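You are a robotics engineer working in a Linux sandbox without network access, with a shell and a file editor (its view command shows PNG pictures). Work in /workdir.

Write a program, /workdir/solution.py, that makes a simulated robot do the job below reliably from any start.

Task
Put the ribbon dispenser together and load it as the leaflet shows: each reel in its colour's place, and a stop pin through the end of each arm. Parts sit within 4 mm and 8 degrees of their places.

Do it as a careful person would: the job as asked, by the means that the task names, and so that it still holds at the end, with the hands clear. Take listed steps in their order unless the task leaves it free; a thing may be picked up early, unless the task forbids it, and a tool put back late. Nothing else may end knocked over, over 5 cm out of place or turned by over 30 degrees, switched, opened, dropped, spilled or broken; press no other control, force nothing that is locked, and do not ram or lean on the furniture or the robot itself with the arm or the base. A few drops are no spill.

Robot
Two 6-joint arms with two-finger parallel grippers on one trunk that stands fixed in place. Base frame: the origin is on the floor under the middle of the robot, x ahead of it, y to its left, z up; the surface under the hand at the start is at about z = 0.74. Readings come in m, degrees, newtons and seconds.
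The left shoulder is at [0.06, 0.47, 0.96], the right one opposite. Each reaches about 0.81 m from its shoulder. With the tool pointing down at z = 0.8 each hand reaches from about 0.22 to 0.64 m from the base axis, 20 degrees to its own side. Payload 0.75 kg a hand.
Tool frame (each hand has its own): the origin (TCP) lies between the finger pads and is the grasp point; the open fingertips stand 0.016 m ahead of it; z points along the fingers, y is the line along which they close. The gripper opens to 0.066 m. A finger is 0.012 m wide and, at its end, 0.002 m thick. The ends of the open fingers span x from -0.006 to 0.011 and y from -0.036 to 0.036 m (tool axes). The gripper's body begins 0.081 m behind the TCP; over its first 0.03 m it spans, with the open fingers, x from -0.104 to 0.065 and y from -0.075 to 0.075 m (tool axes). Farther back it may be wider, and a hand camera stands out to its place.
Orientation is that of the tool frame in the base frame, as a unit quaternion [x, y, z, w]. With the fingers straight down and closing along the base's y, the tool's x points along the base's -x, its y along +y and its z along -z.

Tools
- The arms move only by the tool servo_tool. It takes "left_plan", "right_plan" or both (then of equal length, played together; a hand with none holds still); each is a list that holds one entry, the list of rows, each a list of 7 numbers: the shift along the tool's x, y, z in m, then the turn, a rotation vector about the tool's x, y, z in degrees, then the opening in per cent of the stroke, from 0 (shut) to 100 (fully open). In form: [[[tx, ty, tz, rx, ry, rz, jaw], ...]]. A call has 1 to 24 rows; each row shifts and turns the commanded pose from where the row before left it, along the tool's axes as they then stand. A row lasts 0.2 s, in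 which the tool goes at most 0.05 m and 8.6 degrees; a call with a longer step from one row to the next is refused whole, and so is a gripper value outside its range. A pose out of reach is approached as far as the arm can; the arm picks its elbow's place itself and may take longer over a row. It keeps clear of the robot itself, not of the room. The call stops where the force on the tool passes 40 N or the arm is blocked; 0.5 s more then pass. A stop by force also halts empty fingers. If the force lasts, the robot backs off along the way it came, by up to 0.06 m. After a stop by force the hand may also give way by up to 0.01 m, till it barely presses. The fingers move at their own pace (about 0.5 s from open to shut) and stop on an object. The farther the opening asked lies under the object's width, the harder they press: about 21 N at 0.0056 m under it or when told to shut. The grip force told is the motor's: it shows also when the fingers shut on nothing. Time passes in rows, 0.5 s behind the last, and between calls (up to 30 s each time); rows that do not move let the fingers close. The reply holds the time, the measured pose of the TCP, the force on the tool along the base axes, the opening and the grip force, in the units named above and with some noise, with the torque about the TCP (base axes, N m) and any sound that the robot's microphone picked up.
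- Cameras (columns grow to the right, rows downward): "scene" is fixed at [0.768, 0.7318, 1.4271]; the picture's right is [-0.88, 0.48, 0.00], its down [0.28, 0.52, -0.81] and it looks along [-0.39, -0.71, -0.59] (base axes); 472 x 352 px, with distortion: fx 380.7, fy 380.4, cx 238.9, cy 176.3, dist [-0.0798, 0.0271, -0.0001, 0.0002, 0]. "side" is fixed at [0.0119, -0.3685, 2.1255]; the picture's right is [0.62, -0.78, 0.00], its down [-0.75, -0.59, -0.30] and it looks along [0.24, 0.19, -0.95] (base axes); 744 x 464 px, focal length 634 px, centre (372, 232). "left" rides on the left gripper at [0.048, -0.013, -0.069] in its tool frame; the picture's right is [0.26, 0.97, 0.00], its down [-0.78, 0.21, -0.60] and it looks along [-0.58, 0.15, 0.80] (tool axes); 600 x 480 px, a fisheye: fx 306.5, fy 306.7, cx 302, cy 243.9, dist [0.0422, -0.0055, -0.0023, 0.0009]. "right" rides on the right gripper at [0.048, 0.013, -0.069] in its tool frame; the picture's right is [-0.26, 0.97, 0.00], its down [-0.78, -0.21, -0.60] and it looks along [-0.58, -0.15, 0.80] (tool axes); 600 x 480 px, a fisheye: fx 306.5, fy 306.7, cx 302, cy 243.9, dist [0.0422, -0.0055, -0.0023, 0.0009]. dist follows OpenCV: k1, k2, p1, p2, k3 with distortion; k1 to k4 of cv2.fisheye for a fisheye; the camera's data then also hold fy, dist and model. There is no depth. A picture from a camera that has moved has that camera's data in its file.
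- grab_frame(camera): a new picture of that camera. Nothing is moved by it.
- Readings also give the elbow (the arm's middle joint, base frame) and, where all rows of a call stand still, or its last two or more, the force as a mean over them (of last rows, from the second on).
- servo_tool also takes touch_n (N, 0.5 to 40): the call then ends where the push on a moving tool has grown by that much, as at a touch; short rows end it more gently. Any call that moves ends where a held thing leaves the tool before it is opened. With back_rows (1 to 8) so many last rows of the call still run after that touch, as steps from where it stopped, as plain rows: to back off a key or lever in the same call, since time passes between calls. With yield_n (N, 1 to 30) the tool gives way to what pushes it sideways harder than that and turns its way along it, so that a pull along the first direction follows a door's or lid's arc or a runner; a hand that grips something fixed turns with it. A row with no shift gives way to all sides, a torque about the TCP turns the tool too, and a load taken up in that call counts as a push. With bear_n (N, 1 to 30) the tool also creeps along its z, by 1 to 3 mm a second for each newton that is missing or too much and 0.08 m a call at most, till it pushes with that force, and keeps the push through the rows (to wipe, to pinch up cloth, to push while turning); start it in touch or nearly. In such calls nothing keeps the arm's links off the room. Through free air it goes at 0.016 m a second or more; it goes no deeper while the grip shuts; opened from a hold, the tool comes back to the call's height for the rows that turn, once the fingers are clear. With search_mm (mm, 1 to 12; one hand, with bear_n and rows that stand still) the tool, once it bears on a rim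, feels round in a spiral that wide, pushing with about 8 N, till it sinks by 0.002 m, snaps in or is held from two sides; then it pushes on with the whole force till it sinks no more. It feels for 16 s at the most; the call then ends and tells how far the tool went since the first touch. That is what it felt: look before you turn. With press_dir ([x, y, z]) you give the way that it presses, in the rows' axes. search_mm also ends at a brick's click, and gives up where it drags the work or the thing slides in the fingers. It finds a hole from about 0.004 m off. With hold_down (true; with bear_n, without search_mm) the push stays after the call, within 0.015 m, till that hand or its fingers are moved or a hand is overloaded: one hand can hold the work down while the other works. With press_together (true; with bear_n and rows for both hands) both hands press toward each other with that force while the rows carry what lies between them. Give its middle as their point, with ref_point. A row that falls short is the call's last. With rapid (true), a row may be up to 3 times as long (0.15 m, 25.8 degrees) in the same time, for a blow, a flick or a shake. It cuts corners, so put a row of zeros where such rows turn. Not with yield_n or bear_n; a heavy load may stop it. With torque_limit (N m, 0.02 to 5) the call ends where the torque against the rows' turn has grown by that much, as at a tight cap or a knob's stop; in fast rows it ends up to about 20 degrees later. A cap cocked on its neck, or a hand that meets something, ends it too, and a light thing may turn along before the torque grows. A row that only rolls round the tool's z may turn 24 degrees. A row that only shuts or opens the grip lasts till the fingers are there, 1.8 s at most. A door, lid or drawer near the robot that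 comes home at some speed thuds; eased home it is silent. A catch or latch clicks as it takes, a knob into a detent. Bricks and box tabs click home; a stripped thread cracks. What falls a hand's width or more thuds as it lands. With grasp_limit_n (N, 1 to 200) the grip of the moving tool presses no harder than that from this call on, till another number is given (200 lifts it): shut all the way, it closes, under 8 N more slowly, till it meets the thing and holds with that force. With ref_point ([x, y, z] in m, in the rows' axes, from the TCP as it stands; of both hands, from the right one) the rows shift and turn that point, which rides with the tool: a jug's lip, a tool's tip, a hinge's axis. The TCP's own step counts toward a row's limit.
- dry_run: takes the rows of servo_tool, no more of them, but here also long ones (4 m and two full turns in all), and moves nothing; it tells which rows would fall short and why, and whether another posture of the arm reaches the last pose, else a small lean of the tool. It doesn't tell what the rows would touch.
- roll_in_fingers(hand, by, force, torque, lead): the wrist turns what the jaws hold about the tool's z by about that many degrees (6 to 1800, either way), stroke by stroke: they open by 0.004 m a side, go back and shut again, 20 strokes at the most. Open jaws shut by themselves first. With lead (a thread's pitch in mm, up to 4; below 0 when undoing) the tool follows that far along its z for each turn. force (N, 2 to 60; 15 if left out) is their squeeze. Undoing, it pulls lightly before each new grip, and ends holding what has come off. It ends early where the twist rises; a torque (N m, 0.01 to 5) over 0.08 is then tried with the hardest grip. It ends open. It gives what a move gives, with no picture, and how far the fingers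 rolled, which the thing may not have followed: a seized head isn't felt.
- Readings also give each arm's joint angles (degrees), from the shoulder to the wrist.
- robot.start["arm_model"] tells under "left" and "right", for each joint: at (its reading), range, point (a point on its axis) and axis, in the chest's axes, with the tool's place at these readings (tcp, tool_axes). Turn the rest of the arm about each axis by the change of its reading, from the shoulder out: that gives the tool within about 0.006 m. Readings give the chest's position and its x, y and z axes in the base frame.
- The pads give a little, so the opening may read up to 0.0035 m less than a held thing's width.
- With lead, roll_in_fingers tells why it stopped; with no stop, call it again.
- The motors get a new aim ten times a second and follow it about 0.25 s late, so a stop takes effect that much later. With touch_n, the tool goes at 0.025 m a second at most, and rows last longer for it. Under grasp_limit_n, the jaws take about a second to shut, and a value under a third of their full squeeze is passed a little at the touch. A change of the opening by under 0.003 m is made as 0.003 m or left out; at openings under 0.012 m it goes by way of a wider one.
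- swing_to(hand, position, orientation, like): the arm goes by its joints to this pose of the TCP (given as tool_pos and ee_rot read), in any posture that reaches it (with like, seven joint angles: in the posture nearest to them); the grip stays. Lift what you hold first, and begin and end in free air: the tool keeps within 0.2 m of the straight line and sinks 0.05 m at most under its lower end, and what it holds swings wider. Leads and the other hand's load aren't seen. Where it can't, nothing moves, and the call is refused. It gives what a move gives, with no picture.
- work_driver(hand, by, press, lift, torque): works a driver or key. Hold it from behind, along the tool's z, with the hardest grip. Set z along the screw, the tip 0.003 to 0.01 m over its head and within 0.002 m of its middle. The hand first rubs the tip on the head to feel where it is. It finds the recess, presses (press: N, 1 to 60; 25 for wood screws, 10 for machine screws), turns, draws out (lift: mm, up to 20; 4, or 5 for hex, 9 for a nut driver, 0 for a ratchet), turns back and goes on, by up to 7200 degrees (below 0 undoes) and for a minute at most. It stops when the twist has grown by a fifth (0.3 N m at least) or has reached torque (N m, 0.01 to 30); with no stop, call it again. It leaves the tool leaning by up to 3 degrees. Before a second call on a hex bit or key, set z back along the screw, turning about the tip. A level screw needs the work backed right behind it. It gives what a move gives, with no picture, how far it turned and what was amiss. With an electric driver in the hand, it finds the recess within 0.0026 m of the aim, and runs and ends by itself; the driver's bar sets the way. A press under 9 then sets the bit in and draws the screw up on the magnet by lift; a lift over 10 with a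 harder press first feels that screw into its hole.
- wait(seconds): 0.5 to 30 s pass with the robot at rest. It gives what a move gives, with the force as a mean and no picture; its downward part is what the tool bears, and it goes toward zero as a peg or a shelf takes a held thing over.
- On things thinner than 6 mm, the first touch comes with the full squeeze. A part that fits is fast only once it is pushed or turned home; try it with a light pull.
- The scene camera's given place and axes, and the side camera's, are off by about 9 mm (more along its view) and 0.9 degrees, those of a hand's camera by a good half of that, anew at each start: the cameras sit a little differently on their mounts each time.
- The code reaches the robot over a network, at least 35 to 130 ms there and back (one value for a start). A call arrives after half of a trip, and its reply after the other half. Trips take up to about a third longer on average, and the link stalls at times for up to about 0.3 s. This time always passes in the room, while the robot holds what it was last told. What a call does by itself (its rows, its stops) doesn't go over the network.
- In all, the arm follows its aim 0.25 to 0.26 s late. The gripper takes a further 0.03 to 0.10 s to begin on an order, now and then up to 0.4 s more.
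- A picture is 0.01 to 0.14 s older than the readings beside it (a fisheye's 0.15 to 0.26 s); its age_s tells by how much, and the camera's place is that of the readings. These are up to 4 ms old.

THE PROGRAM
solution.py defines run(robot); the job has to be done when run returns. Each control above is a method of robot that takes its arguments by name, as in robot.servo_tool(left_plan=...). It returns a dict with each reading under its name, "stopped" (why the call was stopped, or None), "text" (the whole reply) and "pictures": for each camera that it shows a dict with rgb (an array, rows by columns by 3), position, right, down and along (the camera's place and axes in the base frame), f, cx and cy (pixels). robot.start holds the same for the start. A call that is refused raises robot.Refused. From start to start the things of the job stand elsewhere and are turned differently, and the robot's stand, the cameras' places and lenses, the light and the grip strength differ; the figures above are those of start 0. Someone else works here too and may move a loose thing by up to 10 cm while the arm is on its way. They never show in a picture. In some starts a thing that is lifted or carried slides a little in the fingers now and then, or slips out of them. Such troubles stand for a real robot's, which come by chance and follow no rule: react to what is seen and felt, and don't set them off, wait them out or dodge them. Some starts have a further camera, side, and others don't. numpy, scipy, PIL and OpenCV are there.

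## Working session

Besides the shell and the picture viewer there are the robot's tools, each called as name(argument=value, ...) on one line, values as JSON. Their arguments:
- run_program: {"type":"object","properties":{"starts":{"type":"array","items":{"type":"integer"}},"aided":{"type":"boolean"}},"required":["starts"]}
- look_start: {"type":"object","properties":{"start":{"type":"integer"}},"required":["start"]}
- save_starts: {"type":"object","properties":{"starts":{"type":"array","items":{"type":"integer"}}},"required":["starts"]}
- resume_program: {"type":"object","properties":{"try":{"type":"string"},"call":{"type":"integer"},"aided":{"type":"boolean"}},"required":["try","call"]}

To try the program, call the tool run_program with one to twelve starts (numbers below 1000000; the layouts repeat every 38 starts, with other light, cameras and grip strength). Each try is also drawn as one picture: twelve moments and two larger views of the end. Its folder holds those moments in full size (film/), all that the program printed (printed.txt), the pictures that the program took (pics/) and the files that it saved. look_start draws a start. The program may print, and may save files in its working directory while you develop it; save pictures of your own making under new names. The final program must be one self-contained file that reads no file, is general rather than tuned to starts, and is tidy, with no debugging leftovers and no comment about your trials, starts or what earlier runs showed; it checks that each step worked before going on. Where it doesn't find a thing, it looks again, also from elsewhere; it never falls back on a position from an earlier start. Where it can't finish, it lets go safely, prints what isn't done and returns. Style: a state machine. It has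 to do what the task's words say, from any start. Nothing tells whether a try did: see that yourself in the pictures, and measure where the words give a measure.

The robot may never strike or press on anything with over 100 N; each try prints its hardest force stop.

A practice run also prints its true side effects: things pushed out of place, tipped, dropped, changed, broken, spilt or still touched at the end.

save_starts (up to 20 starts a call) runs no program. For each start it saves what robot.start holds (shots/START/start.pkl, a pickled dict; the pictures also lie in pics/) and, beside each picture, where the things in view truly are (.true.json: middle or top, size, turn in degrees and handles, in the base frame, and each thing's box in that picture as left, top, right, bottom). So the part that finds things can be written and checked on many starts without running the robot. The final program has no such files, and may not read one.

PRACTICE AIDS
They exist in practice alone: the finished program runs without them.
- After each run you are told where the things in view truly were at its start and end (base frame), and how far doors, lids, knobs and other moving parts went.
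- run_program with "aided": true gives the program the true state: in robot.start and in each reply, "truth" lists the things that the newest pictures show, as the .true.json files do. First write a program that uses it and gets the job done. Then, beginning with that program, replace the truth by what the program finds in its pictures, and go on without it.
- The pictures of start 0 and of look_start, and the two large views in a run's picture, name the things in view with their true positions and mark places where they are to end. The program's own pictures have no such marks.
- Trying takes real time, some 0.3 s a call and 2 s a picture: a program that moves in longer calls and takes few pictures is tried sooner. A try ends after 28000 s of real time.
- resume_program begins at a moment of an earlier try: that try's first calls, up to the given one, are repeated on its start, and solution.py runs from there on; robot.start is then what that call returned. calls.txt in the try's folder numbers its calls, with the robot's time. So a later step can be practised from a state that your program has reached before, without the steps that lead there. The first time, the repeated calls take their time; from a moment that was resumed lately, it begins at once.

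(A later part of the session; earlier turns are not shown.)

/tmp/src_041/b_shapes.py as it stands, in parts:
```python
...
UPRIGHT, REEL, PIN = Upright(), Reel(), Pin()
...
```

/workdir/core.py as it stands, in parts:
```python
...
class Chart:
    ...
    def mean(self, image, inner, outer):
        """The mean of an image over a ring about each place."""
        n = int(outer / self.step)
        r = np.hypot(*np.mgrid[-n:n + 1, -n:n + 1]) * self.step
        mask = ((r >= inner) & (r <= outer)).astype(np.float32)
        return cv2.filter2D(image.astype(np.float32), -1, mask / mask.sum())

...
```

```bash
cd /workdir && cp -r src /tmp/src_049; sed -n 48,63p src/b_shapes.py; sed -n 1,94p src/a_geometry.py | grep -A4 "^def frame\|^def standing\|^def nudge\|^def apply\|^import\|^from"; cat > t32.py <<'E'
from ck import *
from scipy.spatial import ConvexHull, Delaunay
r=np.random.default_rng(0); P=r.uniform([-.11,-.08,-.025],[.11,.08,.115],(2000000,3))
ins=np.zeros(len(P),bool)
for pl in UPRIGHT.solids: ins|=(P@pl[:,:3].T+pl[:,3]).max(1)<0
com=P[ins].mean(0); print(com*1000, ins.mean()*.22*.16*.14*1e6)
com[0]=0
h=ConvexHull(UPRIGHT.corners); seen={}
for eq,tri in zip(h.equations,h.simplices):
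    n=eq[:3]; H=-(eq@[*com,1]); foot=com+H*n; A=UPRIGHT.corners[tri]
    w=np.linalg.lstsq(np.vstack([A.T,np.ones(3)]),np.r_[foot,1],rcond=None)[0]
    if w.min()>-0.12 and n[0]>-0.01: print(n.round(3),'com h',round(H*1000,1),'mid z',round(.74-eq@[0,0,.04575,1],4),'w',w.round(2),(A*1000).round().tolist())
E
python3 t32.py
```

```text
    return [straight(a + radius * m, b + radius * m, n, unit(eye - a), -unit(eye - a)) for m in normals]


def solid(points):
    """The planes (outward normal, offset) of the convex hull of some points."""
    return np.unique(ConvexHull(points).equations.round(6) + 0.0, axis=0)


def box(low, high):
    return np.array(list(itertools.product(*zip(low, high))))


def cylinder(a, b, radius):
    rim = radius * spokes(unit(np.subtract(b, a)), 16)
    return np.vstack([a + rim, b + rim])

import itertools
from collections import Counter, deque

import cv2
import numpy as np
from scipy import ndimage
from scipy.optimize import linear_sum_assignment
from scipy.spatial import ConvexHull
from scipy.spatial.distance import cdist
from scipy.spatial.transform import Rotation

rad, deg, norm = np.radians, np.degrees, np.linalg.norm
X, Y, Z = np.eye(3)
MM = 0.001
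--
def nudge(twist):
    """The pose that shifts by the first three numbers and turns by the last three."""
    T = turn(twist[3:])
    T[:3, 3] = twist[:3]
    return T
--
def apply(T, points):
    return np.asarray(points) @ T[:3, :3].T + T[:3, 3]


def adjoint(T):
--
def frame(position, z, y):
    """The pose at a position with this z axis and a y axis as near to the given one as can be."""
    z = unit(z)
    y = unit(y - z * (z @ y))
    T = shift(position)
--
def standing(x, y, z, yaw=0.0):
    return shift([x, y, z]) @ turn(Z * yaw)


def yaw_of(T):
[-0.    5.75 43.62] 279.98924800000003
[ 0.24  0.97 -0.  ] com h 66.5 mid z 0.8121 w [0.1  0.55 0.35] [[78.0, 55.0, 87.0], [9.0, 72.0, 0.0], [9.0, 72.0, 100.0]]
[ 0.68  0.32 -0.67] com h 56.2 mid z 0.7994 w [0.31 0.41 0.29] [[104.0, -47.0, 39.0], [9.0, 72.0, 0.0], [9.0, 30.0, -20.0]]
[ 0.74  0.42 -0.52] com h 57.2 mid z 0.8007 w [0.35 0.64 0.  ] [[104.0, -47.0, 39.0], [9.0, 72.0, 0.0], [78.0, 53.0, 84.0]]
[0.29 0.65 0.7 ] com h 87.3 mid z 0.8296 w [ 0.76 -0.11  0.35] [[9.0, 66.0, 108.0], [78.0, 54.0, 91.0], [78.0, 53.0, 92.0]]
[ 0.18 -0.42  0.89] com h 46.9 mid z 0.7826 w [-0.    0.49  0.51] [[104.0, -53.0, 47.0], [9.0, -66.0, 60.0], [9.0, 36.0, 109.0]]
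[ 0.18 -0.98  0.  ] com h 78.1 mid z 0.8125 w [0.8  0.05 0.15] [[9.0, -72.0, 52.0], [104.0, -55.0, 44.0], [9.0, -72.0, 0.0]]
[ 0.52 -0.   -0.85] com h 58.9 mid z 0.8007 w [0.23 0.09 0.68] [[104.0, -51.0, 38.0], [9.0, -30.0, -20.0], [9.0, 30.0, -20.0]]
[-0.   -0.43  0.9 ] com h 46.1 mid z 0.7817 w [0.5  0.49 0.01] [[-9.0, 36.0, 109.0], [9.0, -66.0, 60.0], [9.0, 36.0, 109.0]]
[-0.   -0.43  0.9 ] com h 46.1 mid z 0.7817 w [ 0.51  0.5  -0.01] [[-9.0, 36.0, 109.0], [9.0, -66.0, 60.0], [-9.0, -66.0, 60.0]]
[-0.    0.43 -0.9 ] com h 67.9 mid z 0.8123 w [0.5  0.12 0.38] [[-9.0, 30.0, -20.0], [9.0, 72.0, 0.0], [9.0, 30.0, -20.0]]
[ 0. -0. -1.] com h 63.6 mid z 0.8058 w [0.4 0.5 0.1] [[9.0, -30.0, -20.0], [-9.0, 30.0, -20.0], [9.0, 30.0, -20.0]]
[ 0. -0. -1.] com h 63.6 mid z 0.8058 w [ 0.5  0.6 -0.1] [[9.0, -30.0, -20.0], [-9.0, 30.0, -20.0], [-9.0, -30.0, -20.0]]
[ 0.  1. -0.] com h 66.2 mid z 0.812 w [0.44 0.5  0.06] [[-9.0, 72.0, 100.0], [9.0, 72.0, 0.0], [-9.0, 72.0, 0.0]]
[ 0.  1. -0.] com h 66.2 mid z 0.812 w [ 0.5   0.56 -0.06] [[-9.0, 72.0, 100.0], [9.0, 72.0, 0.0], [9.0, 72.0, 100.0]]
[ 0. -1.  0.] com h 77.8 mid z 0.812 w [0.16 0.34 0.5 ] [[-9.0, -72.0, 0.0], [-9.0, -72.0, 52.0], [9.0, -72.0, 52.0]]
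[-0.   -0.43 -0.9 ] com h 72.8 mid z 0.8123 w [-0.11  0.5   0.61] [[-9.0, -72.0, 0.0], [9.0, -30.0, -20.0], [-9.0, -30.0, -20.0]]
```

```bash
cd /workdir && ls && wc -l src/*.py
```

```text
__pycache__
ba.py
ba16.pkl
base.py
build.py
ck.py
core.py
dbg.py
e_tmp.py
ed.py
exp.py
exp1.py
exp2.py
exp3.py
exp_plain.py
lg.sh
lined.py
log.txt
mont.py
pics
pinlib.py
pins.py
pre.py
runs
sh.py
shots
solution.py
src
st.sh
start0
sv.py
t0.py
t1.py
t10.py
t11.py
t12.py
t13.py
t14.py
t15.py
t16.py
t17.py
t18.py
t19.py
t2.py
t20.py
t21.py
t22.py
t23.py
t24.py
t25.py
t26.py
t27.py
t28.py
t3.py
t30.py
t31.py
t32.py
t4.py
t5.py
t6.py
t7.py
t8.py
v
   212 src/a_geometry.py
   186 src/b_shapes.py
   209 src/c_vision.py
   197 src/d_world.py
   336 src/e_finding.py
   343 src/f_motion.py
   751 src/g_job.py
    82 src/z_dev.py
  2316 total
```

```bash
cd /workdir && cat src/e_finding.py
```

```text
# ---------------------------------------------------------------- finding things

# Each ribbon's red, green and blue as shares of those of the white hub beside it.
RIBBONS = {'red': (0.98, 0.16, 0.20), 'orange': (1.02, 0.51, 0.06), 'yellow': (1.05, 0.94, 0.24),
           'green': (0.16, 0.52, 0.21), 'blue': (0.20, 0.42, 0.81), 'purple': (0.53, 0.27, 0.77),
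           'pink': (1.07, 0.72, 0.84), 'cream': (1.03, 1.00, 0.85), 'teal': (0.12, 0.63, 0.62),
           'brown': (0.46, 0.28, 0.14)}
PINS = ['first pin', 'second pin', 'third pin', 'fourth pin']


class Chart:
    """A view redrawn as the map of a level plane: rows run along x, columns along y."""
    ORIGIN, SIZE = np.array([0.14, -0.66]), np.array([0.72, 1.32])

    def __init__(self, world, view, level, step):
        self.step, camera = step, world.pose(world.camera[view.hand])
        x, y = np.meshgrid(*(start + np.arange(0, size, step) for start, size in zip(self.ORIGIN, self.SIZE)),
                           indexing='ij')
        self.sights = apply(inverse(camera), np.dstack([x, y, np.full_like(x, level)])).astype(np.float32)
        pixels = view.project(self.sights)
        self.rgb = view.sample(view.rgb, pixels).astype(np.float32) + 1
        coarse = self.sights[::3, ::3]
        hidden = world.screens(view.hand, parts=False).hide(coarse.reshape(-1, 3)).reshape(coarse.shape[:2])
        self.seen = view.inside(pixels) & ~hidden.repeat(3, 0).repeat(3, 1)[:x.shape[0], :x.shape[1]]
        self.seen &= np.hypot(x - camera[0, 3], y - camera[1, 3]) < 1.4 * (camera[2, 3] - level)

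    def mean(self, image, inner, outer):
        """The mean of an image over a ring about each place."""
        n = int(outer / self.step)
        r = np.hypot(*np.mgrid[-n:n + 1, -n:n + 1]) * self.step
        mask = ((r >= inner) & (r <= outer)).astype(np.float32)
        return cv2.filter2D(image.astype(np.float32), -1, mask / mask.sum())

    def peaks(self, score, least, apart):
        """The cells where a score is over least and the highest within a distance, best first."""
        top = (score > least) & (score == ndimage.maximum_filter(score, int(2 * apart / self.step) + 1))
        return [tuple(cell) for cell in np.argwhere(top)[np.argsort(-score[top])]]


def spot_reels(world, view):
    """Lines of sight to white hubs with a dark bore."""
    chart = Chart(world, view, BOARD_TOP + REEL_WIDTH, 0.002)
    white = chart.rgb.min(2)
    hub, square, bright, seen = (chart.mean(image, 0.007, 0.011)
                                 for image in (white, white ** 2, chart.rgb.max(2), chart.seen))
    score = 1 - (chart.mean(white, 0, 0.003) + 2 * np.sqrt(np.abs(square - hub ** 2)) + bright - hub) / hub
    return [chart.sights[cell] for cell in chart.peaks(score * (seen > 0.99), 0.05, 0.02)[:14]]


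def spot_pins(world, view):
    """Lines of sight to small red spots."""
    chart = Chart(world, view, BOARD_TOP + PIN_HEAD / 2, 0.002)
    red = (chart.rgb[..., 0] > 2 * chart.rgb[..., 1:].max(2)) & (chart.rgb[..., 0] > 40)
    score = chart.mean(red, 0, 0.008) - 3 * chart.mean(red, 0.018, 0.03)
    return [chart.sights[cell] for cell in chart.peaks(score * (chart.mean(chart.seen, 0, 0.03) > 0.8), 0.25, 0.02)[:10]]


def brownness(red, green, blue):
    return np.where((red - green > 0.24) & (red - green < 0.6) & (red - blue > 0.5), 1, -0.6)


def blueness(red, green, blue):
    return np.clip((blue - red + 0.06) / 0.12, -1, 1)


def spot_slabs(world, views, whites, shape, level, vote):
    """The poses in which a slab's outline best parts the votes of several views for its colour from those against."""
    votes, count = 0.0, 0.01
    for view in views:
        world.begin(view)
        chart = Chart(world, view, level, 0.005)
        shades = np.log(chart.rgb / whites.get(view.hand, 255)).transpose(2, 0, 1)
        seen = chart.seen & (shades.max(0) > -1.5)
        votes, count = votes + seen * vote(*shades), count + seen
    grid = np.dstack([*np.mgrid[-45:46, -45:46] * chart.step, np.zeros((91, 91))])
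    yaws, scores = rad(np.arange(-90, 90, 2)), []
    for yaw in yaws:
        beyond = (np.abs(apply(turn(-Z * yaw), grid)[..., :2]) - shape.half).max(2)
        inside, around = beyond < 0, (beyond >= 0) & (beyond < 0.025)
        stencil = (0.65 * inside / inside.sum() - 0.35 * around / around.sum()).astype(np.float32)
        scores.append(cv2.filter2D((votes / count).astype(np.float32), -1, stencil, borderType=cv2.BORDER_CONSTANT))
    scores = np.array(scores)
    return [standing(*(chart.ORIGIN + chart.step * np.array([i, j])), level, yaws[scores[:, i, j].argmax()])
            for i, j in chart.peaks(scores.max(0), 0.3, 0.15)]


def spot_upright(world, views, white):
    """Likely places (x, y, yaw) of the standing upright, from its edges in several views at once."""
    lines = [straight([-0.9 * end, y + s * ROD_RADIUS, z], [0.9 * end, y + s * ROD_RADIUS, z], 6, Z, Z)
             for y, z, _, end in RODS.values() for s in (1, -1)]
    for x in (-PLATE_HALF, PLATE_HALF):
        lines += [straight([x, -0.058, 0.0645], [x, 0.032, 0.1075], 5, Z, Z),
                  straight([x, 0.072, 0.02], [x, 0.072, 0.09], 3, Z, Z),
                  straight([x, -0.072, 0.01], [x, -0.072, 0.04], 2, Z, Z)]
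    samples, sheets = np.vstack(lines).astype(np.float32), []
    for view in views:
        red, green, blue = np.log((cv2.blur(view.rgb, (3, 3)) + 1.0) / white).transpose(2, 0, 1)
        wood = ((red - blue > 0.2) & (red - green < 0.3) & (red > -1.3)).astype(np.uint8)
        shown = cv2.erode((red > -1.3).astype(np.uint8), np.ones((9, 9))) * view.inside(np.indices(view.size).T)
        back = inverse(world.tool_at(view.hand, view.joints) @ world.camera[view.hand].pose).astype(np.float32)
        sheets.append((view, back, shown, shown * cv2.dilate(wood, np.ones((5, 5)))))

    def merit(places, blur):
        turns = Rotation.from_rotvec(places[:, 2:] * Z).as_matrix().astype(np.float32).transpose(0, 2, 1)
        points = samples[:, :3] @ turns + np.c_[places[:, :2], np.full(len(places), 0.762)][:, None].astype(np.float32)
        tangents, total, count = samples[:, 3:6] @ turns, 0.0, 30.0
        for view, back, shown, gate in sheets:
            direction, v, u = view.cells(apply(back, points), tangents @ back[:3, :3].T)
            total += (view.ridge_maps(UPRIGHT, blur)[direction, v, u] * gate[v, u]).sum(1)
            count += shown[v, u].sum(1)
        return total / count

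    places = np.mgrid[0.25:0.78:0.012, -0.05:0.56:0.012, 0:2 * np.pi:rad(10)].reshape(3, -1).T
    for blur, step, kept in ((5, 4, 1500), (3, 2, 300), (2, 1, 60), (1, 0, 60)):
        merits = np.concatenate([merit(batch, blur) for batch in np.array_split(places, len(places) // 4000 + 1)])
        best = places[np.argsort(-merits)[:kept]]
        places = np.repeat(best, 25, 0) + step * world.random.standard_normal((25 * kept, 3)) * [MM, MM, rad(0.8)]
    distinct = []
    for place in best:
        if all(norm((place - other) * [1, 1, 0.1]) > 0.02 for other in distinct):
            distinct.append(place)
    return distinct[:4]


def reel_shades(view, T, screens):
    """The colours of the ribbon and the hub of a reel at T, or None if too little of its face shows."""
    face, shades = -np.sign(T[:3, 2] @ T[:3, 3]) * REEL_WIDTH / 2 * Z, []
    for radius in (0.022, 0.011):
        points = apply(T, face + radius * spokes(Z, 24))
        pixels = view.project(points)
        pixels = pixels[view.inside(pixels) & ~screens.hide(points)]
        if len(pixels) < 14:
            return None
        shades.append(np.median(view.sample(view.rgb, pixels[None])[0], axis=0) + 1)
    return shades


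def ribbon_name(ribbon, hub):
    misses = {name: norm(ribbon / hub - shares) for name, shares in RIBBONS.items()}
    name = min(misses, key=misses.get)
    return name if misses[name] < 0.2 else None


class Scene:
    """The parts of the job: finds them in views and follows them from view to view."""

    def __init__(self, world):
        self.world, self.named, self.white, self.outcome = world, {}, {}, {}

    def known(self, name):
        return name in self.named and not self.named[name].lost

    def slab_under(self, point):
        """The foot or the board that lies at a place, or None."""
        return next((part for part in self.world.parts if isinstance(part.shape, Slab) and not part.lost
                     and (np.abs(apply(inverse(self.world.pose(part)), point)[:2]) < part.shape.half).all()), None)

    def ground(self, point):
        slab = self.slab_under(point)
        return TABLE if slab is None else self.world.pose(slab)[2, 3]

    def meet(self, view, sight, level):
        """Where a line of sight meets a level."""
        camera = self.world.pose(self.world.camera[view.hand])
        way = camera[:3, :3] @ sight
        return camera[:3, 3] + way * (level - camera[2, 3]) / way[2]

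    def candidate(self, view, shape, pose, doubt, flat=True):
        """The fit to a view of a part that may be at about this pose, flat on the ground or not."""
        prior = standing_doubt(shape, 30, 15) if flat else spread(20, np.array([15, 15, 0.1]))
        part = self.world.add(None, None, pose, prior, shape)
        fit = self.world.fit(view, part, doubt=doubt)
        fit.origin = shape, pose, prior
        self.world.discard(part)
        return fit

    def enrol(self, view, name, fit):
        """Takes a candidate for the known part of its name or, if that can't be there, as its new place."""
        world, part, (shape, pose, prior) = self.world, self.named.get(name), fit.origin
        if part is None:
            part = self.named[name] = world.add(name, None, pose, prior, shape)
        elif not part.lost and (part.parent is not None or world.accept(world.fit(view, part, guess=fit.pose))):
            self.outcome[part] = True
            return
        world.put(part, None, shape.nearest(pose, part.pose), prior)
        self.outcome[part] = world.accept(world.fit(view, part, guess=fit.pose), 0.4)
        part.lost = not self.outcome[part]

    def explained(self, point, shape, distance):
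        """Whether a part of this shape that was just seen lies near a point."""
        return any(part.shape is shape and self.outcome.get(part) and norm(self.world.pose(part)[:2, 3] - point[:2]) < distance
                   for part in self.world.parts)

    def name_reel(self, view, T):
        """The name of a reel at T in the camera's frame, if it has one, and the colour of its hub."""
        shades = reel_shades(view, T, self.world.screens(view.hand, parts=False))
        return (ribbon_name(*shades), shades[1]) if shades else (None, None)

    def find_reels(self, view):
        """Fits a reel to each hub: flat or, if that fits badly and its colour is missing, leaning from an edge."""
        for sight in spot_reels(self.world, view):
            point = self.meet(view, sight, BOARD_TOP + REEL_WIDTH)
            ground = self.ground(point) if all(self.known(hand + ' board') for hand in SIDE) else BOARD_TOP
            pose = shift(self.meet(view, sight, ground + REEL_WIDTH) - REEL_WIDTH / 2 * Z)
            name, _ = self.name_reel(view, inverse(self.world.pose(self.world.camera[view.hand])) @ pose)
            if name is None or self.explained(point, REEL, 0.03):
                continue
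            fits = [self.candidate(view, REEL, pose, spread(np.array([2, 2, 1]), 0.3))]
            if fits[0].support < 0.75 and not self.known(name):
                hub = shift(self.meet(view, sight, BOARD_TOP + 0.018))
                tilts = [0 * Z] + [rad(tilt) * heading(k * np.pi / 4) for tilt in (22, 42) for k in range(8)]
                fits += [self.candidate(view, REEL, hub @ turn(tilt) @ shift(-REEL_WIDTH / 2 * Z),
                                        spread(np.array([3, 3, 6]), np.array([7, 7, 0.1])), False) for tilt in tilts]
            merits = [(fit.support - 0.12 * (k > 0)) * (fit.evidence >= 12) for k, fit in enumerate(fits)]
            if max(merits) > 0.66:
                fit = fits[np.argmax(merits)]
                name, white = self.name_reel(view, fit.pose)
                if name is not None:
                    self.white[view.hand] = white
                    self.enrol(view, name, fit)

    def find_foot(self, views):
        """Fits the foot, either way round, to each view where its colour shows, and takes the best fit."""
        world, trials = self.world, []
        for pose in spot_slabs(world, views, self.white, FOOT, FOOT_TOP, brownness)[:2]:
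            for view, yaw in itertools.product(views, (0, np.pi / 2)):
                world.begin(view)
                doubt = spread(np.array([8, 8, 1]), np.array([0.3, 0.3, 3]))
                trials.append((view, self.candidate(view, FOOT, pose @ turn(Z * yaw), doubt)))
        trials = [(view, fit) for view, fit in trials if fit.support > 0.75 and fit.evidence > 11]
        if trials:
            best, fit = max(trials, key=lambda trial: (trial[1].support - 0.6) * trial[1].evidence)
            world.begin(best)
            self.enrol(best, 'foot', fit)
            for view in views:
                if view is not best and self.known('foot'):
                    world.begin(view)
                    world.observe(view, self.named['foot'], 0.72)

    def find_boards(self, views):
        for pose in spot_slabs(self.world, views, self.white, BOARD, BOARD_TOP, blueness):
            name = 'left board' if pose[1, 3] > 0 else 'right board'
            if name not in self.named:
                self.named[name] = self.world.add(name, None, pose, spread(3, 1), BOARD)

    def find_pins(self, view):
        """Looks for the pins that are missing; they stand in the right board."""
        if all(map(self.known, PINS)) or not self.known('right board'):
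            return
        for sight in spot_pins(self.world, view):
            point = self.meet(view, sight, BOARD_TOP + PIN_HEAD / 2) - PIN_HEAD / 2 * Z
            taken = any(part.shape in (PIN, REEL) and not part.lost and
                        norm(self.world.pose(part)[:3, 3] - point) < part.shape.radius + 0.005 for part in self.world.parts)
            names = [name for name in PINS if not self.known(name)]
            if names and not taken and self.slab_under(point) is self.named['right board']:
                fit = self.candidate(view, PIN, shift(point), spread(np.array([2, 2, 1]), 0.3))
                if fit.support > 0.45 and fit.evidence >= 10:
                    self.enrol(view, names[0], fit)

    def find_upright(self, views):
        """Looks for the upright in several views of one camera; it stands on the table or in a board's slot."""
        world, white = self.world, self.white.get(views[0].hand)
        for x, y, yaw in spot_upright(world, views, white) if white is not None else ():
            level = TABLE + TENON_DEPTH + (0.004 if self.ground([x, y, 0]) > TABLE else 0)
            part = world.add('upright', None, standing(x, y, level, yaw), standing_doubt(UPRIGHT, 3, 2), UPRIGHT)
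            votes = []
            for view in views:
                world.begin(view)
                votes.append(world.observe(view, part))
            if votes.count(True) > max(1, votes.count(False)):
                if 'upright' in self.named:
                    world.discard(self.named['upright'])
                self.named['upright'] = part
                return
            world.discard(part)

    def follow(self, view):
        """Fits the parts near the camera whose places are sure enough not to be mixed up, the foot first."""
        world, camera = self.world, self.world.camera[view.hand]
        distances = {part: norm(world.pose(part, camera)[:3, 3]) for part in world.parts}
        for part in sorted(distances, key=lambda part: (part.shape is not FOOT, distances[part])):
            if (not part.lost and part.shape is not BOARD and self.outcome.get(part) is None
                    and distances[part] < (0.3 if part.shape is PIN else 0.5)
                    and np.trace(world.doubt(part, camera)[:3, :3]) < 0.011 ** 2):
                self.outcome[part] = world.observe(view, part, 0.72)

    def lock_on(self, view, part):
        """The best fit of a part that may have slid on the table or in the fingers."""
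        world, best = self.world, None
        for mm, degrees, cost in ((0.1, 0.1, 0), (1.5, 1.5, 0.1), (5, 5, 0.18), (13, 12, 0.24)):
            slip = sliding(mm, degrees * (not part.shape.round))
            if part.parent is not None:
                into = adjoint(inverse(part.pose))
                slip = into @ spread(mm * np.array([1, 0.15, 1]), degrees * np.array([0.25, 1, 0.25])) @ into.T
            world.loosen(part, slip)
            fit = world.fit(view, part)
            world.loosen(part, -slip)
            merit = fit.support * (fit.surprise < 20) * (fit.evidence >= 6) - cost
            if best is None or merit > best[0]:
                best = merit, fit, slip
            if best[0] > 0.8 - cost:
                break
        world.loosen(part, best[2])
        return best[1]

    def refit(self, view, part):
        """Fits a part that is needed now. Gives whether it was seen; the foot vouches for the upright in it."""
        world, parent = self.world, part.parent
        if parent not in world.parts:
            self.outcome[part] = world.accept(self.lock_on(view, part))
            return bool(self.outcome[part])
        vouched = parent.shape is FOOT and (self.outcome.get(parent) or self.refit(view, parent))
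        self.outcome[part] = world.observe(view, part) or None
        return bool(vouched or self.outcome[part])

    def scan(self, view):
        """Follows what is known in a view, and looks for what is new or has been moved."""
        self.outcome = {}
        self.follow(view)
        self.find_reels(view)
        self.find_pins(view)

    def review(self, views):
        """Looks in several views at once for the large parts that are missing, then for pins."""
        if not self.known('foot'):
            self.find_foot(views)
        if not all(self.known(hand + ' board') for hand in SIDE):
            self.find_boards(views)
        own = [view for view in views if view.hand == views[0].hand]
        if not self.known('upright') and self.known('left board') and len(own) > 2:
            self.find_upright(own)
        for view in views:
            self.world.begin(view)
            self.find_pins(view)
```

```bash
cd /workdir && sed -n 1,400p src/g_job.py
```

```text
# ---------------------------------------------------------------- the job

# The leaflet's steps after the upright: the part, its rod, the side as seen from the front, and how many
# reels lie between it and the plate.
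STEPS = [('cream', 'upper', -1, 0), ('teal', 'upper', 1, 0), ('pink', 'upper', -1, 1), ('brown', 'upper', 1, 1),
         ('first pin', 'upper', -1, 2), ('second pin', 'upper', 1, 2),
         ('yellow', 'lower', -1, 0), ('green', 'lower', 1, 0), ('orange', 'lower', -1, 1), ('blue', 'lower', 1, 1),
         ('red', 'lower', -1, 2), ('purple', 'lower', 1, 2), ('third pin', 'lower', -1, 3), ('fourth pin', 'lower', 1, 3)]
HAND_FOR = {-1: 'left', 1: 'right'}
DOWN = frame(0 * Z, -Z, Y)
# Where the left hand looks from (x, y, z, tilt, yaw); the right hand's poses mirror these.
LOOKOUTS = [(0.30, 0.30, 1.03, -10, 0), (0.45, 0.32, 1.02, -15, 15), (0.50, 0.22, 1.02, -5, -50),
            (0.38, 0.08, 1.02, -10, -10)]
PARK = (0.25, 0.42, 1.05, 0, -20)


def lookout(hand, x, y, z, tilt, yaw):
    return standing(x, SIDE[hand] * y, z, SIDE[hand] * rad(yaw)) @ turn(-Y * rad(tilt)) @ DOWN


def leaning(position, lean, toward, roll=0.0):
    """A tool pose that points down, leaning toward a heading; without roll, its camera is underneath."""
    return standing(*position, toward) @ turn(-Y * lean) @ DOWN @ turn(Z * roll)


def reel_hold(tilt=rad(30)):
    """The tool's pose on a reel: across it, tilted; at 30 degrees its camera looks down the bore."""
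    return leaning([0, 0, 0.001], tilt, 0, np.pi) @ shift([-0.004, 0, -0.010])


def pin_hold(lean, height):
    """The tool's pose on a pin: its fingertips end at a height on the head, and its camera sees the shaft."""
    return leaning([0, 0, height], lean, 0) @ shift([-0.005, 0, -0.016])


REEL_HOLD = reel_hold()
UPRIGHT_GRIP, TENON_CORNER = np.array([0, 0.004, 0.070]), np.array([-PLATE_HALF, -0.03, -TENON_DEPTH])
TENON_TILT = 9, 11


def tenon_pose(mm, sideways=0, forward=0):
    """The upright's pose on the foot with its tenon's corner some mm from that of the slot's mouth, tilted by degrees."""
    return shift(TENON_CORNER * [1, 1, 0] + np.array(mm) * MM) @ turn(rad([forward, -sideways, 0])) @ shift(-TENON_CORNER)


def backed(T, distance):
    return T @ shift(-distance * Z)


def raised(T, distance):
    return shift(distance * Z) @ T


def slide(start, end):
    """The poses of a flat thing that is first shifted and then turned."""
    middle = standing(*end[:3, 3], yaw_of(start))
    return line(start, middle, 0.012) + line(middle, end, 0.012, rad(5))


def probe(attempt, pitch):
    """Where to try next after some misses: twice in the middle, then along a spiral round it."""
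    return pitch * np.sqrt(max(attempt - 1, 0)) * heading(2.4 * attempt)


def choose(options, merit, complaint):
    """The option of the highest merit; options that can't be done have a merit of minus infinity."""
    merits = [merit(*option) for option in options]
    if max(merits, default=-np.inf) == -np.inf:
        raise Trouble(complaint)
    return options[int(np.argmax(merits))]


class Job:
    """The state machine. Each state is a method that gives the name of the next, or raises Trouble."""

    def __init__(self, robot):
        self.world = World()
        self.rig, self.scene = Rig(robot, self.world), Scene(self.world)
        self.arms, self.state, self.site, self.step = self.rig.arms, 'survey', None, 0
        self.placed, self.visits, self.failures = set(), Counter(), Counter()

    def advance(self):
        """Runs the present state. A state that is entered too often for one step ends the job."""
        state, ending = self.state, self.state in ('give_up', 'finish')
        self.visits[self.step, state] += 1
        if self.visits[self.step, state] > (3 if ending else 40 if state in ('decide', 'recover') else 10):
            self.state = {'give_up': 'finish', 'finish': None}.get(state, 'give_up')
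            return
        try:
            self.state = getattr(self, state)()
        except Trouble as trouble:
            log('TROUBLE', state, self.step, trouble)
            self.failures[self.step, state] += 1
            self.state = state if ending else 'put_down' if self.failures[self.step, state] % 4 == 0 else 'recover'

    # ------------------------------------------------------------ what comes next

    def undone(self):
        """The parts that are not in their places yet."""
        return [name for name in ['upright'] + [step[0] for step in STEPS] if name not in self.placed]

    def missing(self):
        """The parts that are still needed and whose place is not known."""
        names = ['left board', 'right board'] * (self.site is None) + ['foot', 'upright'] + self.undone()
        return [name for name in names if not self.scene.known(name)]

    def holder(self, part):
        return next((hand for hand in SIDE if part.parent is self.world.tool[hand]), None)

    def decide(self):
        if self.missing():
            return 'search'
        if self.site is None:
            self.lay_out()
        upright = self.part('upright')
        if upright.parent is not self.part('foot'):
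            return 'seat_upright' if self.holder(upright) else 'place_foot'
        self.placed.add('upright')
        if not self.undone():
            return 'inspect'
        self.step = [step[0] for step in STEPS].index(self.undone()[0])
        name, _, side, _ = STEPS[self.step]
        part = self.part(name)
        if part.parent is None:
            return 'take_pin' if part.shape is PIN else 'take_reel'
        if part.parent is upright:
            return 'press_pin' if part.shape is PIN else 'push_reel'
        return 'fit_pin' if part.shape is PIN else 'thread_reel' if self.holder(part) == HAND_FOR[side] else 'hand_over'

    def recover(self):
        for arm in self.arms.values():
            arm.leave()
        return 'decide'

    def put_down(self):
        """Stands what a hand holds on a free spot of its board, to take it anew. A pin can't stand and is kept."""
        for hand, arm in self.arms.items():
            arm.leave()
            if self.world.load(hand) is not None and self.world.load(hand).shape is not PIN:
                self.set_down(hand)
        return 'decide'

    def set_down(self, hand):
        arm, part, room = self.arms[hand], self.world.load(hand), Room(self.world, hand)
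        board, height = self.where(hand + ' board'), -part.shape.corners[:, 2].min()

        def merit(place):
            T = place @ inverse(part.pose)
            ease = self.ease(hand, raised(T, 0.04), T)
            return ease if ease == -np.inf else ease + 100 * min(room.gap(arm.reach(raised(T, 0.015))), 0.014)

        spots = itertools.product(np.linspace(-0.1, 0.1, 5), (-0.07, 0, 0.07), rad(np.arange(0, 360, 30)))
        place, = choose([(board @ standing(x, y, height, spin),) for x, y, spin in spots], merit, 'no free spot')
        T = place @ inverse(part.pose)
        arm.travel(raised(T, 0.04))
        self.glance(hand, part.name)
        arm.mark_exit(Z)
        arm.glide(place @ inverse(part.pose), step=0.004, free=False)
        self.let_go(hand, place)

    def let_go(self, hand, place):
        """Opens a hand whose load stands at a place, and lifts it clear."""
        arm, part = self.arms[hand], self.world.load(hand)
        self.world.put(part, None, place, standing_doubt(part.shape, 4, 3))
        arm.grip(STROKE)
        arm.mark_exit(Z, 0.05)
        arm.leave()

    def give_up(self):
        for hand, arm in self.arms.items():
            arm.leave()
            if self.world.load(hand) is not None:
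                self.set_down(hand)
        return 'finish'

    def finish(self):
        for hand in SIDE:
            self.park(hand)

    # ------------------------------------------------------------ looking

    def part(self, name):
        if not self.scene.known(name):
            raise Trouble(f'the {name} has not been found')
        return self.scene.named[name]

    def where(self, name):
        return self.world.pose(self.part(name))

    def glance(self, hand, *names):
        """Takes a picture and follows what it shows. Gives those of the named parts that it does not show."""
        view = self.rig.view(hand)
        self.scene.outcome = {}
        parts = [self.part(name) for name in names]
        unseen = [part for part in parts if not self.scene.refit(view, part)]
        self.scene.follow(view)
        return unseen

    def look(self, hand, *names):
        """Checks that the named parts are where they should be. One that isn't, and isn't held, has to be sought."""
        for part in self.glance(hand, *names):
            sought = part.parent if part.shape is UPRIGHT and part.parent in self.world.parts else part
            sought.lost = self.holder(part) is None
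            raise Trouble(f'the {part.name} does not show where it should be')

    def stir(self, pressed=False):
        """Takes in that the foot may have been shoved, and that the upright may rock in it, more so while pressed."""
        foot, upright = self.part('foot'), self.part('upright')
        self.world.loosen(foot, sliding(2, 1))
        if upright.parent is foot:
            self.world.put(upright, foot, np.eye(4), spread(0.15, np.array([0.2, 1.2 if pressed else 0.4, 0.15])))

    def park(self, hand):
        arm, T = self.arms[hand], lookout(hand, *PARK)
        if norm((arm.pose - T)[:3, 3]) > 0.03:
            arm.travel(T)

    def vantage(self, hand, points, side, distance):
        """A tool pose in which a hand's camera sees some points well, from about the given side, or None."""
        mount, room, target = self.world.camera[hand].pose, Room(self.world, hand, STROKE), np.mean(points, axis=0)
        sight = inverse(frame(mount[:3, 3], [-0.2, 0.1 * SIDE[hand], 1], Y))
        options = []
        for swing, rise, roll, further in itertools.product(rad(np.arange(-60, 61, 15)), rad([-15, 0, 12, 25, 40]),
                                                            rad([0, 45, -45, 180]), (0, 0.04, 0.09)):
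            camera = leaning(target, angle_between(side, Z) - rise, bearing(-side) + swing, roll)
            options.append((-abs(swing) / 2 - abs(rise) - (rise < 0) - abs(roll) / 20 - 6 * further,
                            backed(camera, distance + further) @ sight))
        for _, T in sorted(options, key=lambda option: -option[0] - self.ease(hand, option[1])):
            joints = self.world.joints_for(hand, T, rad(5))
            if joints is not None and room.gap(joints) > 0.025:
                screens = self.world.screens(hand, camera=T @ mount)
                if not screens.hide(apply(inverse(T @ mount), points)).any():
                    return T

    def watch(self, hand, points, side, distance=0.15):
        T = self.vantage(hand, points, side, distance)
        if T is None:
            raise Trouble(f'the {hand} camera has no place to look from')
        self.arms[hand].opening = STROKE
        self.arms[hand].travel(T)

    def ease(self, hand, *poses):
        """How far the arm stays from its limits in some poses, up to a comfortable margin."""
        joints = [self.world.joints_for(hand, T, rad(5)) for T in poses]
        if any(q is None for q in joints) or np.abs(np.diff(joints, axis=0)).max(initial=0) > rad(200):
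            return -np.inf
        return min(rad(25), *map(leeway, joints))

    def survey(self):
        self.park('right')
        views = []
        for hand in SIDE:
            for place, opening in zip(LOOKOUTS, (STROKE, STROKE, STROKE, 0.03)):
                self.arms[hand].opening = opening
                self.arms[hand].travel(lookout(hand, *place))
                views.append(self.rig.view(hand))
                self.world.observe_fingers(views[-1])
                self.scene.scan(views[-1])
            self.park(hand)
        self.scene.review(views)
        self.rig.take(self.rig.reply)
        return 'decide'

    def search(self):
        """Looks for a missing part from above: where it was last seen or its like are, then farther and farther off."""
        name, world = self.missing()[0], self.world
        part = self.scene.named.get(name)
        likes = [part] if part else [self.part(pin) for pin in PINS if name in PINS and self.scene.known(pin)]
        start = np.mean([world.pose(like)[:2, 3] for like in likes] or [[0.5, -0.3 if name in PINS else 0.3]], axis=0)
        grid = np.mgrid[0.25:0.7:0.11, -0.48:0.5:0.16].reshape(2, -1).T + world.random.uniform(-0.03, 0.03, 2)
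        views = {hand: deque(maxlen=4) for hand in SIDE}
        for place in [start] + sorted(grid, key=lambda place: norm(place - start)):
            hand = min(SIDE, key=lambda hand: (world.load(hand) is not None, -SIDE[hand] * place[1]))
            if world.load(OTHER[hand]) is None:
                self.park(OTHER[hand])
            height = max(0.79, world.pose(part)[2, 3] + 0.03 if part and part.parent else 0)
            side = unit(Z + 0.3 * unit((SHOULDER[hand] - [*place, 0]) * [1, 1, 0]))
            T = self.vantage(hand, [[*place, height]], side, 0.26 if name in ('upright', 'foot') else 0.2)
            if T is None:
                continue
            self.arms[hand].opening = STROKE
            self.arms[hand].travel(T)
            views[hand].append(self.rig.view(hand))
            if part is not None and self.scene.refit(views[hand][-1], part):
                part.lost = False
            self.scene.scan(views[hand][-1])
            self.scene.review(views[hand])
            if self.scene.known(name):
                return 'decide'
        self.visits[self.step, 'search'] += 4
        raise Trouble(f'the {name} is nowhere to be seen')

    def inspect(self):
        """Sees that all pins are still home; they keep the reels in their places."""
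        for side, hand in HAND_FOR.items():
            self.park(OTHER[hand])
            for k, (name, _, end, _) in enumerate(STEPS):
                if name in PINS and end == side:
                    self.step = k
                    self.placed.remove(name)
                    self.watch_socket(hand, 0.16)
                    self.look(hand, 'upright', name)
                    if not self.pin_home():
                        return 'decide'
                    self.placed.add(name)
        return 'finish'

    # ------------------------------------------------------------ the foot

    def lay_out(self):
        """Fences the leaflet off, and picks a site for the foot between the boards, where both hands reach."""
        left, right = (self.where(hand + ' board') for hand in SIDE)
        self.world.fences = [solid(box([apply(right, [0.19, 0, 0])[0], -0.6, TABLE], [0.95, 0.05, 1.07]))]
        x = (apply(left, [-0.15, -0.12, 0])[0] + apply(right, [-0.15, 0.12, 0])[0]) / 2 + 0.075
        low, high = (apply(T, [x - T[0, 3], s * 0.12, 0])[1] + s * 0.143 for T, s in ((right, 1), (left, -1)))
        self.site = standing(x, np.clip(0.25 * (0.35 - x), low, high), FOOT_TOP, -np.pi / 2)

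    def place_foot(self):
        """Slides and turns the foot on the table, with the fingertips in its slot, till the slot points at the robot."""
        foot, start = self.part('foot'), self.where('foot')
        goal = FOOT.nearest(self.site, start)
        far = norm((goal - start)[:2, 3]) > 0.015
        if not far and abs(wrap(yaw_of(goal) - yaw_of(start))) < rad(8):
            return 'take_upright'
        options = []
        for hand in SIDE:
            for lean, roll in itertools.product(rad([-10, 0, 10]), (0, np.pi)):
                hold = leaning([0, 0, -0.011], lean, 0, roll) @ shift([-0.0035, 0, -0.016])
                options.append((1 - abs(lean), hand, 0.040, hold, goal))
            away = bearing(start[:3, 3] - SHOULDER[hand]) - yaw_of(start)
            for lean, roll in itertools.product(rad([15, 22, 30, 38]), rad([0, 90, -90]) if far else ()):
                hold = leaning([0, 0, -0.008], lean, away, roll) @ shift([-0.004, 0, -0.016])
                options.append((-lean / 2, hand, 0.0, hold, standing(*goal[:3, 3], yaw_of(start))))

        def merit(bonus, hand, _, hold, end):
            return bonus + self.ease(hand, *(raised(T @ hold, 0.03) for T in [start] + slide(start, end)))

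        _, hand, opening, hold, end = choose(options, merit, 'the foot is out of reach')
        arm = self.arms[hand]
        self.park(OTHER[hand])
        arm.opening = 0.04
        arm.travel(raised(start @ hold, 0.04))
        arm.mark_exit(Z)
        self.look(hand, 'foot')
        arm.opening, start = opening, self.where('foot')
        arm.glide(raised(start @ hold, 0.018))
        arm.settle(raised(start @ hold, 0.018), mm=[1.5, 1.5, 3], degrees=3)
        arm.glide(start @ hold, step=0.004, free=False)
        self.stir()
        if arm.miss(start @ hold, np.eye(4))[2] > 0.006:
            raise Trouble('the fingers missed the slot')
        beyond = end @ turn(Z * np.clip(wrap(yaw_of(end) - yaw_of(start)), -rad(4), rad(4)))
        arm.follow([arm.reach(T @ hold) for T in slide(start, beyond)], free=False)
        reached = arm.pose @ inverse(hold)
        self.world.put(foot, None, standing(*reached[:2, 3], FOOT_TOP, yaw_of(reached)),
                       standing_doubt(FOOT, 5, 3 if opening else 8))
        arm.leave()
        arm.opening = STROKE
        arm.travel(raised(arm.pose, 0.05))
        self.look(hand, 'foot')
        return 'place_foot'

    # ------------------------------------------------------------ the upright

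    def seat(self):
        """Where the upright belongs: in the foot's slot, with its front toward the robot."""
        return FOOT.nearest(self.where('foot'), self.site)

    def take_upright(self):
        """Grips the plate from above. A hand that has to lean across it tips the plate its way as it closes."""
        arm, upright, point = self.arms['left'], self.part('upright'), UPRIGHT_GRIP
        start, seat, options = self.where('upright'), self.seat(), []
        for lean, across, roll in itertools.product(rad(np.arange(-20, 36, 5)), rad(np.arange(-30, 31, 5)), (0, np.pi)):
            options.append((-0.1 * abs(lean - rad(15)) - 2 * abs(across) - 0.02 * roll,
                            shift(point) @ turn(Y * across) @ shift(-point),
                            leaning(point, lean, np.pi / 2, roll) @ shift(-0.004 * X)))

        def merit(bonus, tip, hold):
            grasp = start @ tip @ hold
            return bonus + min(self.ease('left', backed(grasp, 0.07), grasp, raised(grasp, 0.03)),
                               self.ease('left', raised(seat @ hold, 0.06), seat @ hold,
                                         seat @ tenon_pose([0, 0, 0], *TENON_TILT) @ hold))

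        _, tip, hold = choose(options, merit, 'the upright is out of reach')
        self.park('right')
        arm.opening = STROKE
        arm.travel(backed(start @ tip @ hold, 0.07))
        arm.mark_exit(-arm.pose[:3, 2])
        self.look('left', 'upright')
        arm.glide(self.where('upright') @ tip @ hold)
        self.look('left', 'upright')
        arm.settle(self.where('upright') @ tip @ hold, mm=[3, 1, 3], degrees=2)
        stood = self.where('upright')
        self.close_on('left', upright, hold)
        arm.mark_exit(Z, 0.03)
        arm.leave()
        self.look('left', 'upright')
        log('in hand', tp(hold @ upright.pose), arm.width)
```

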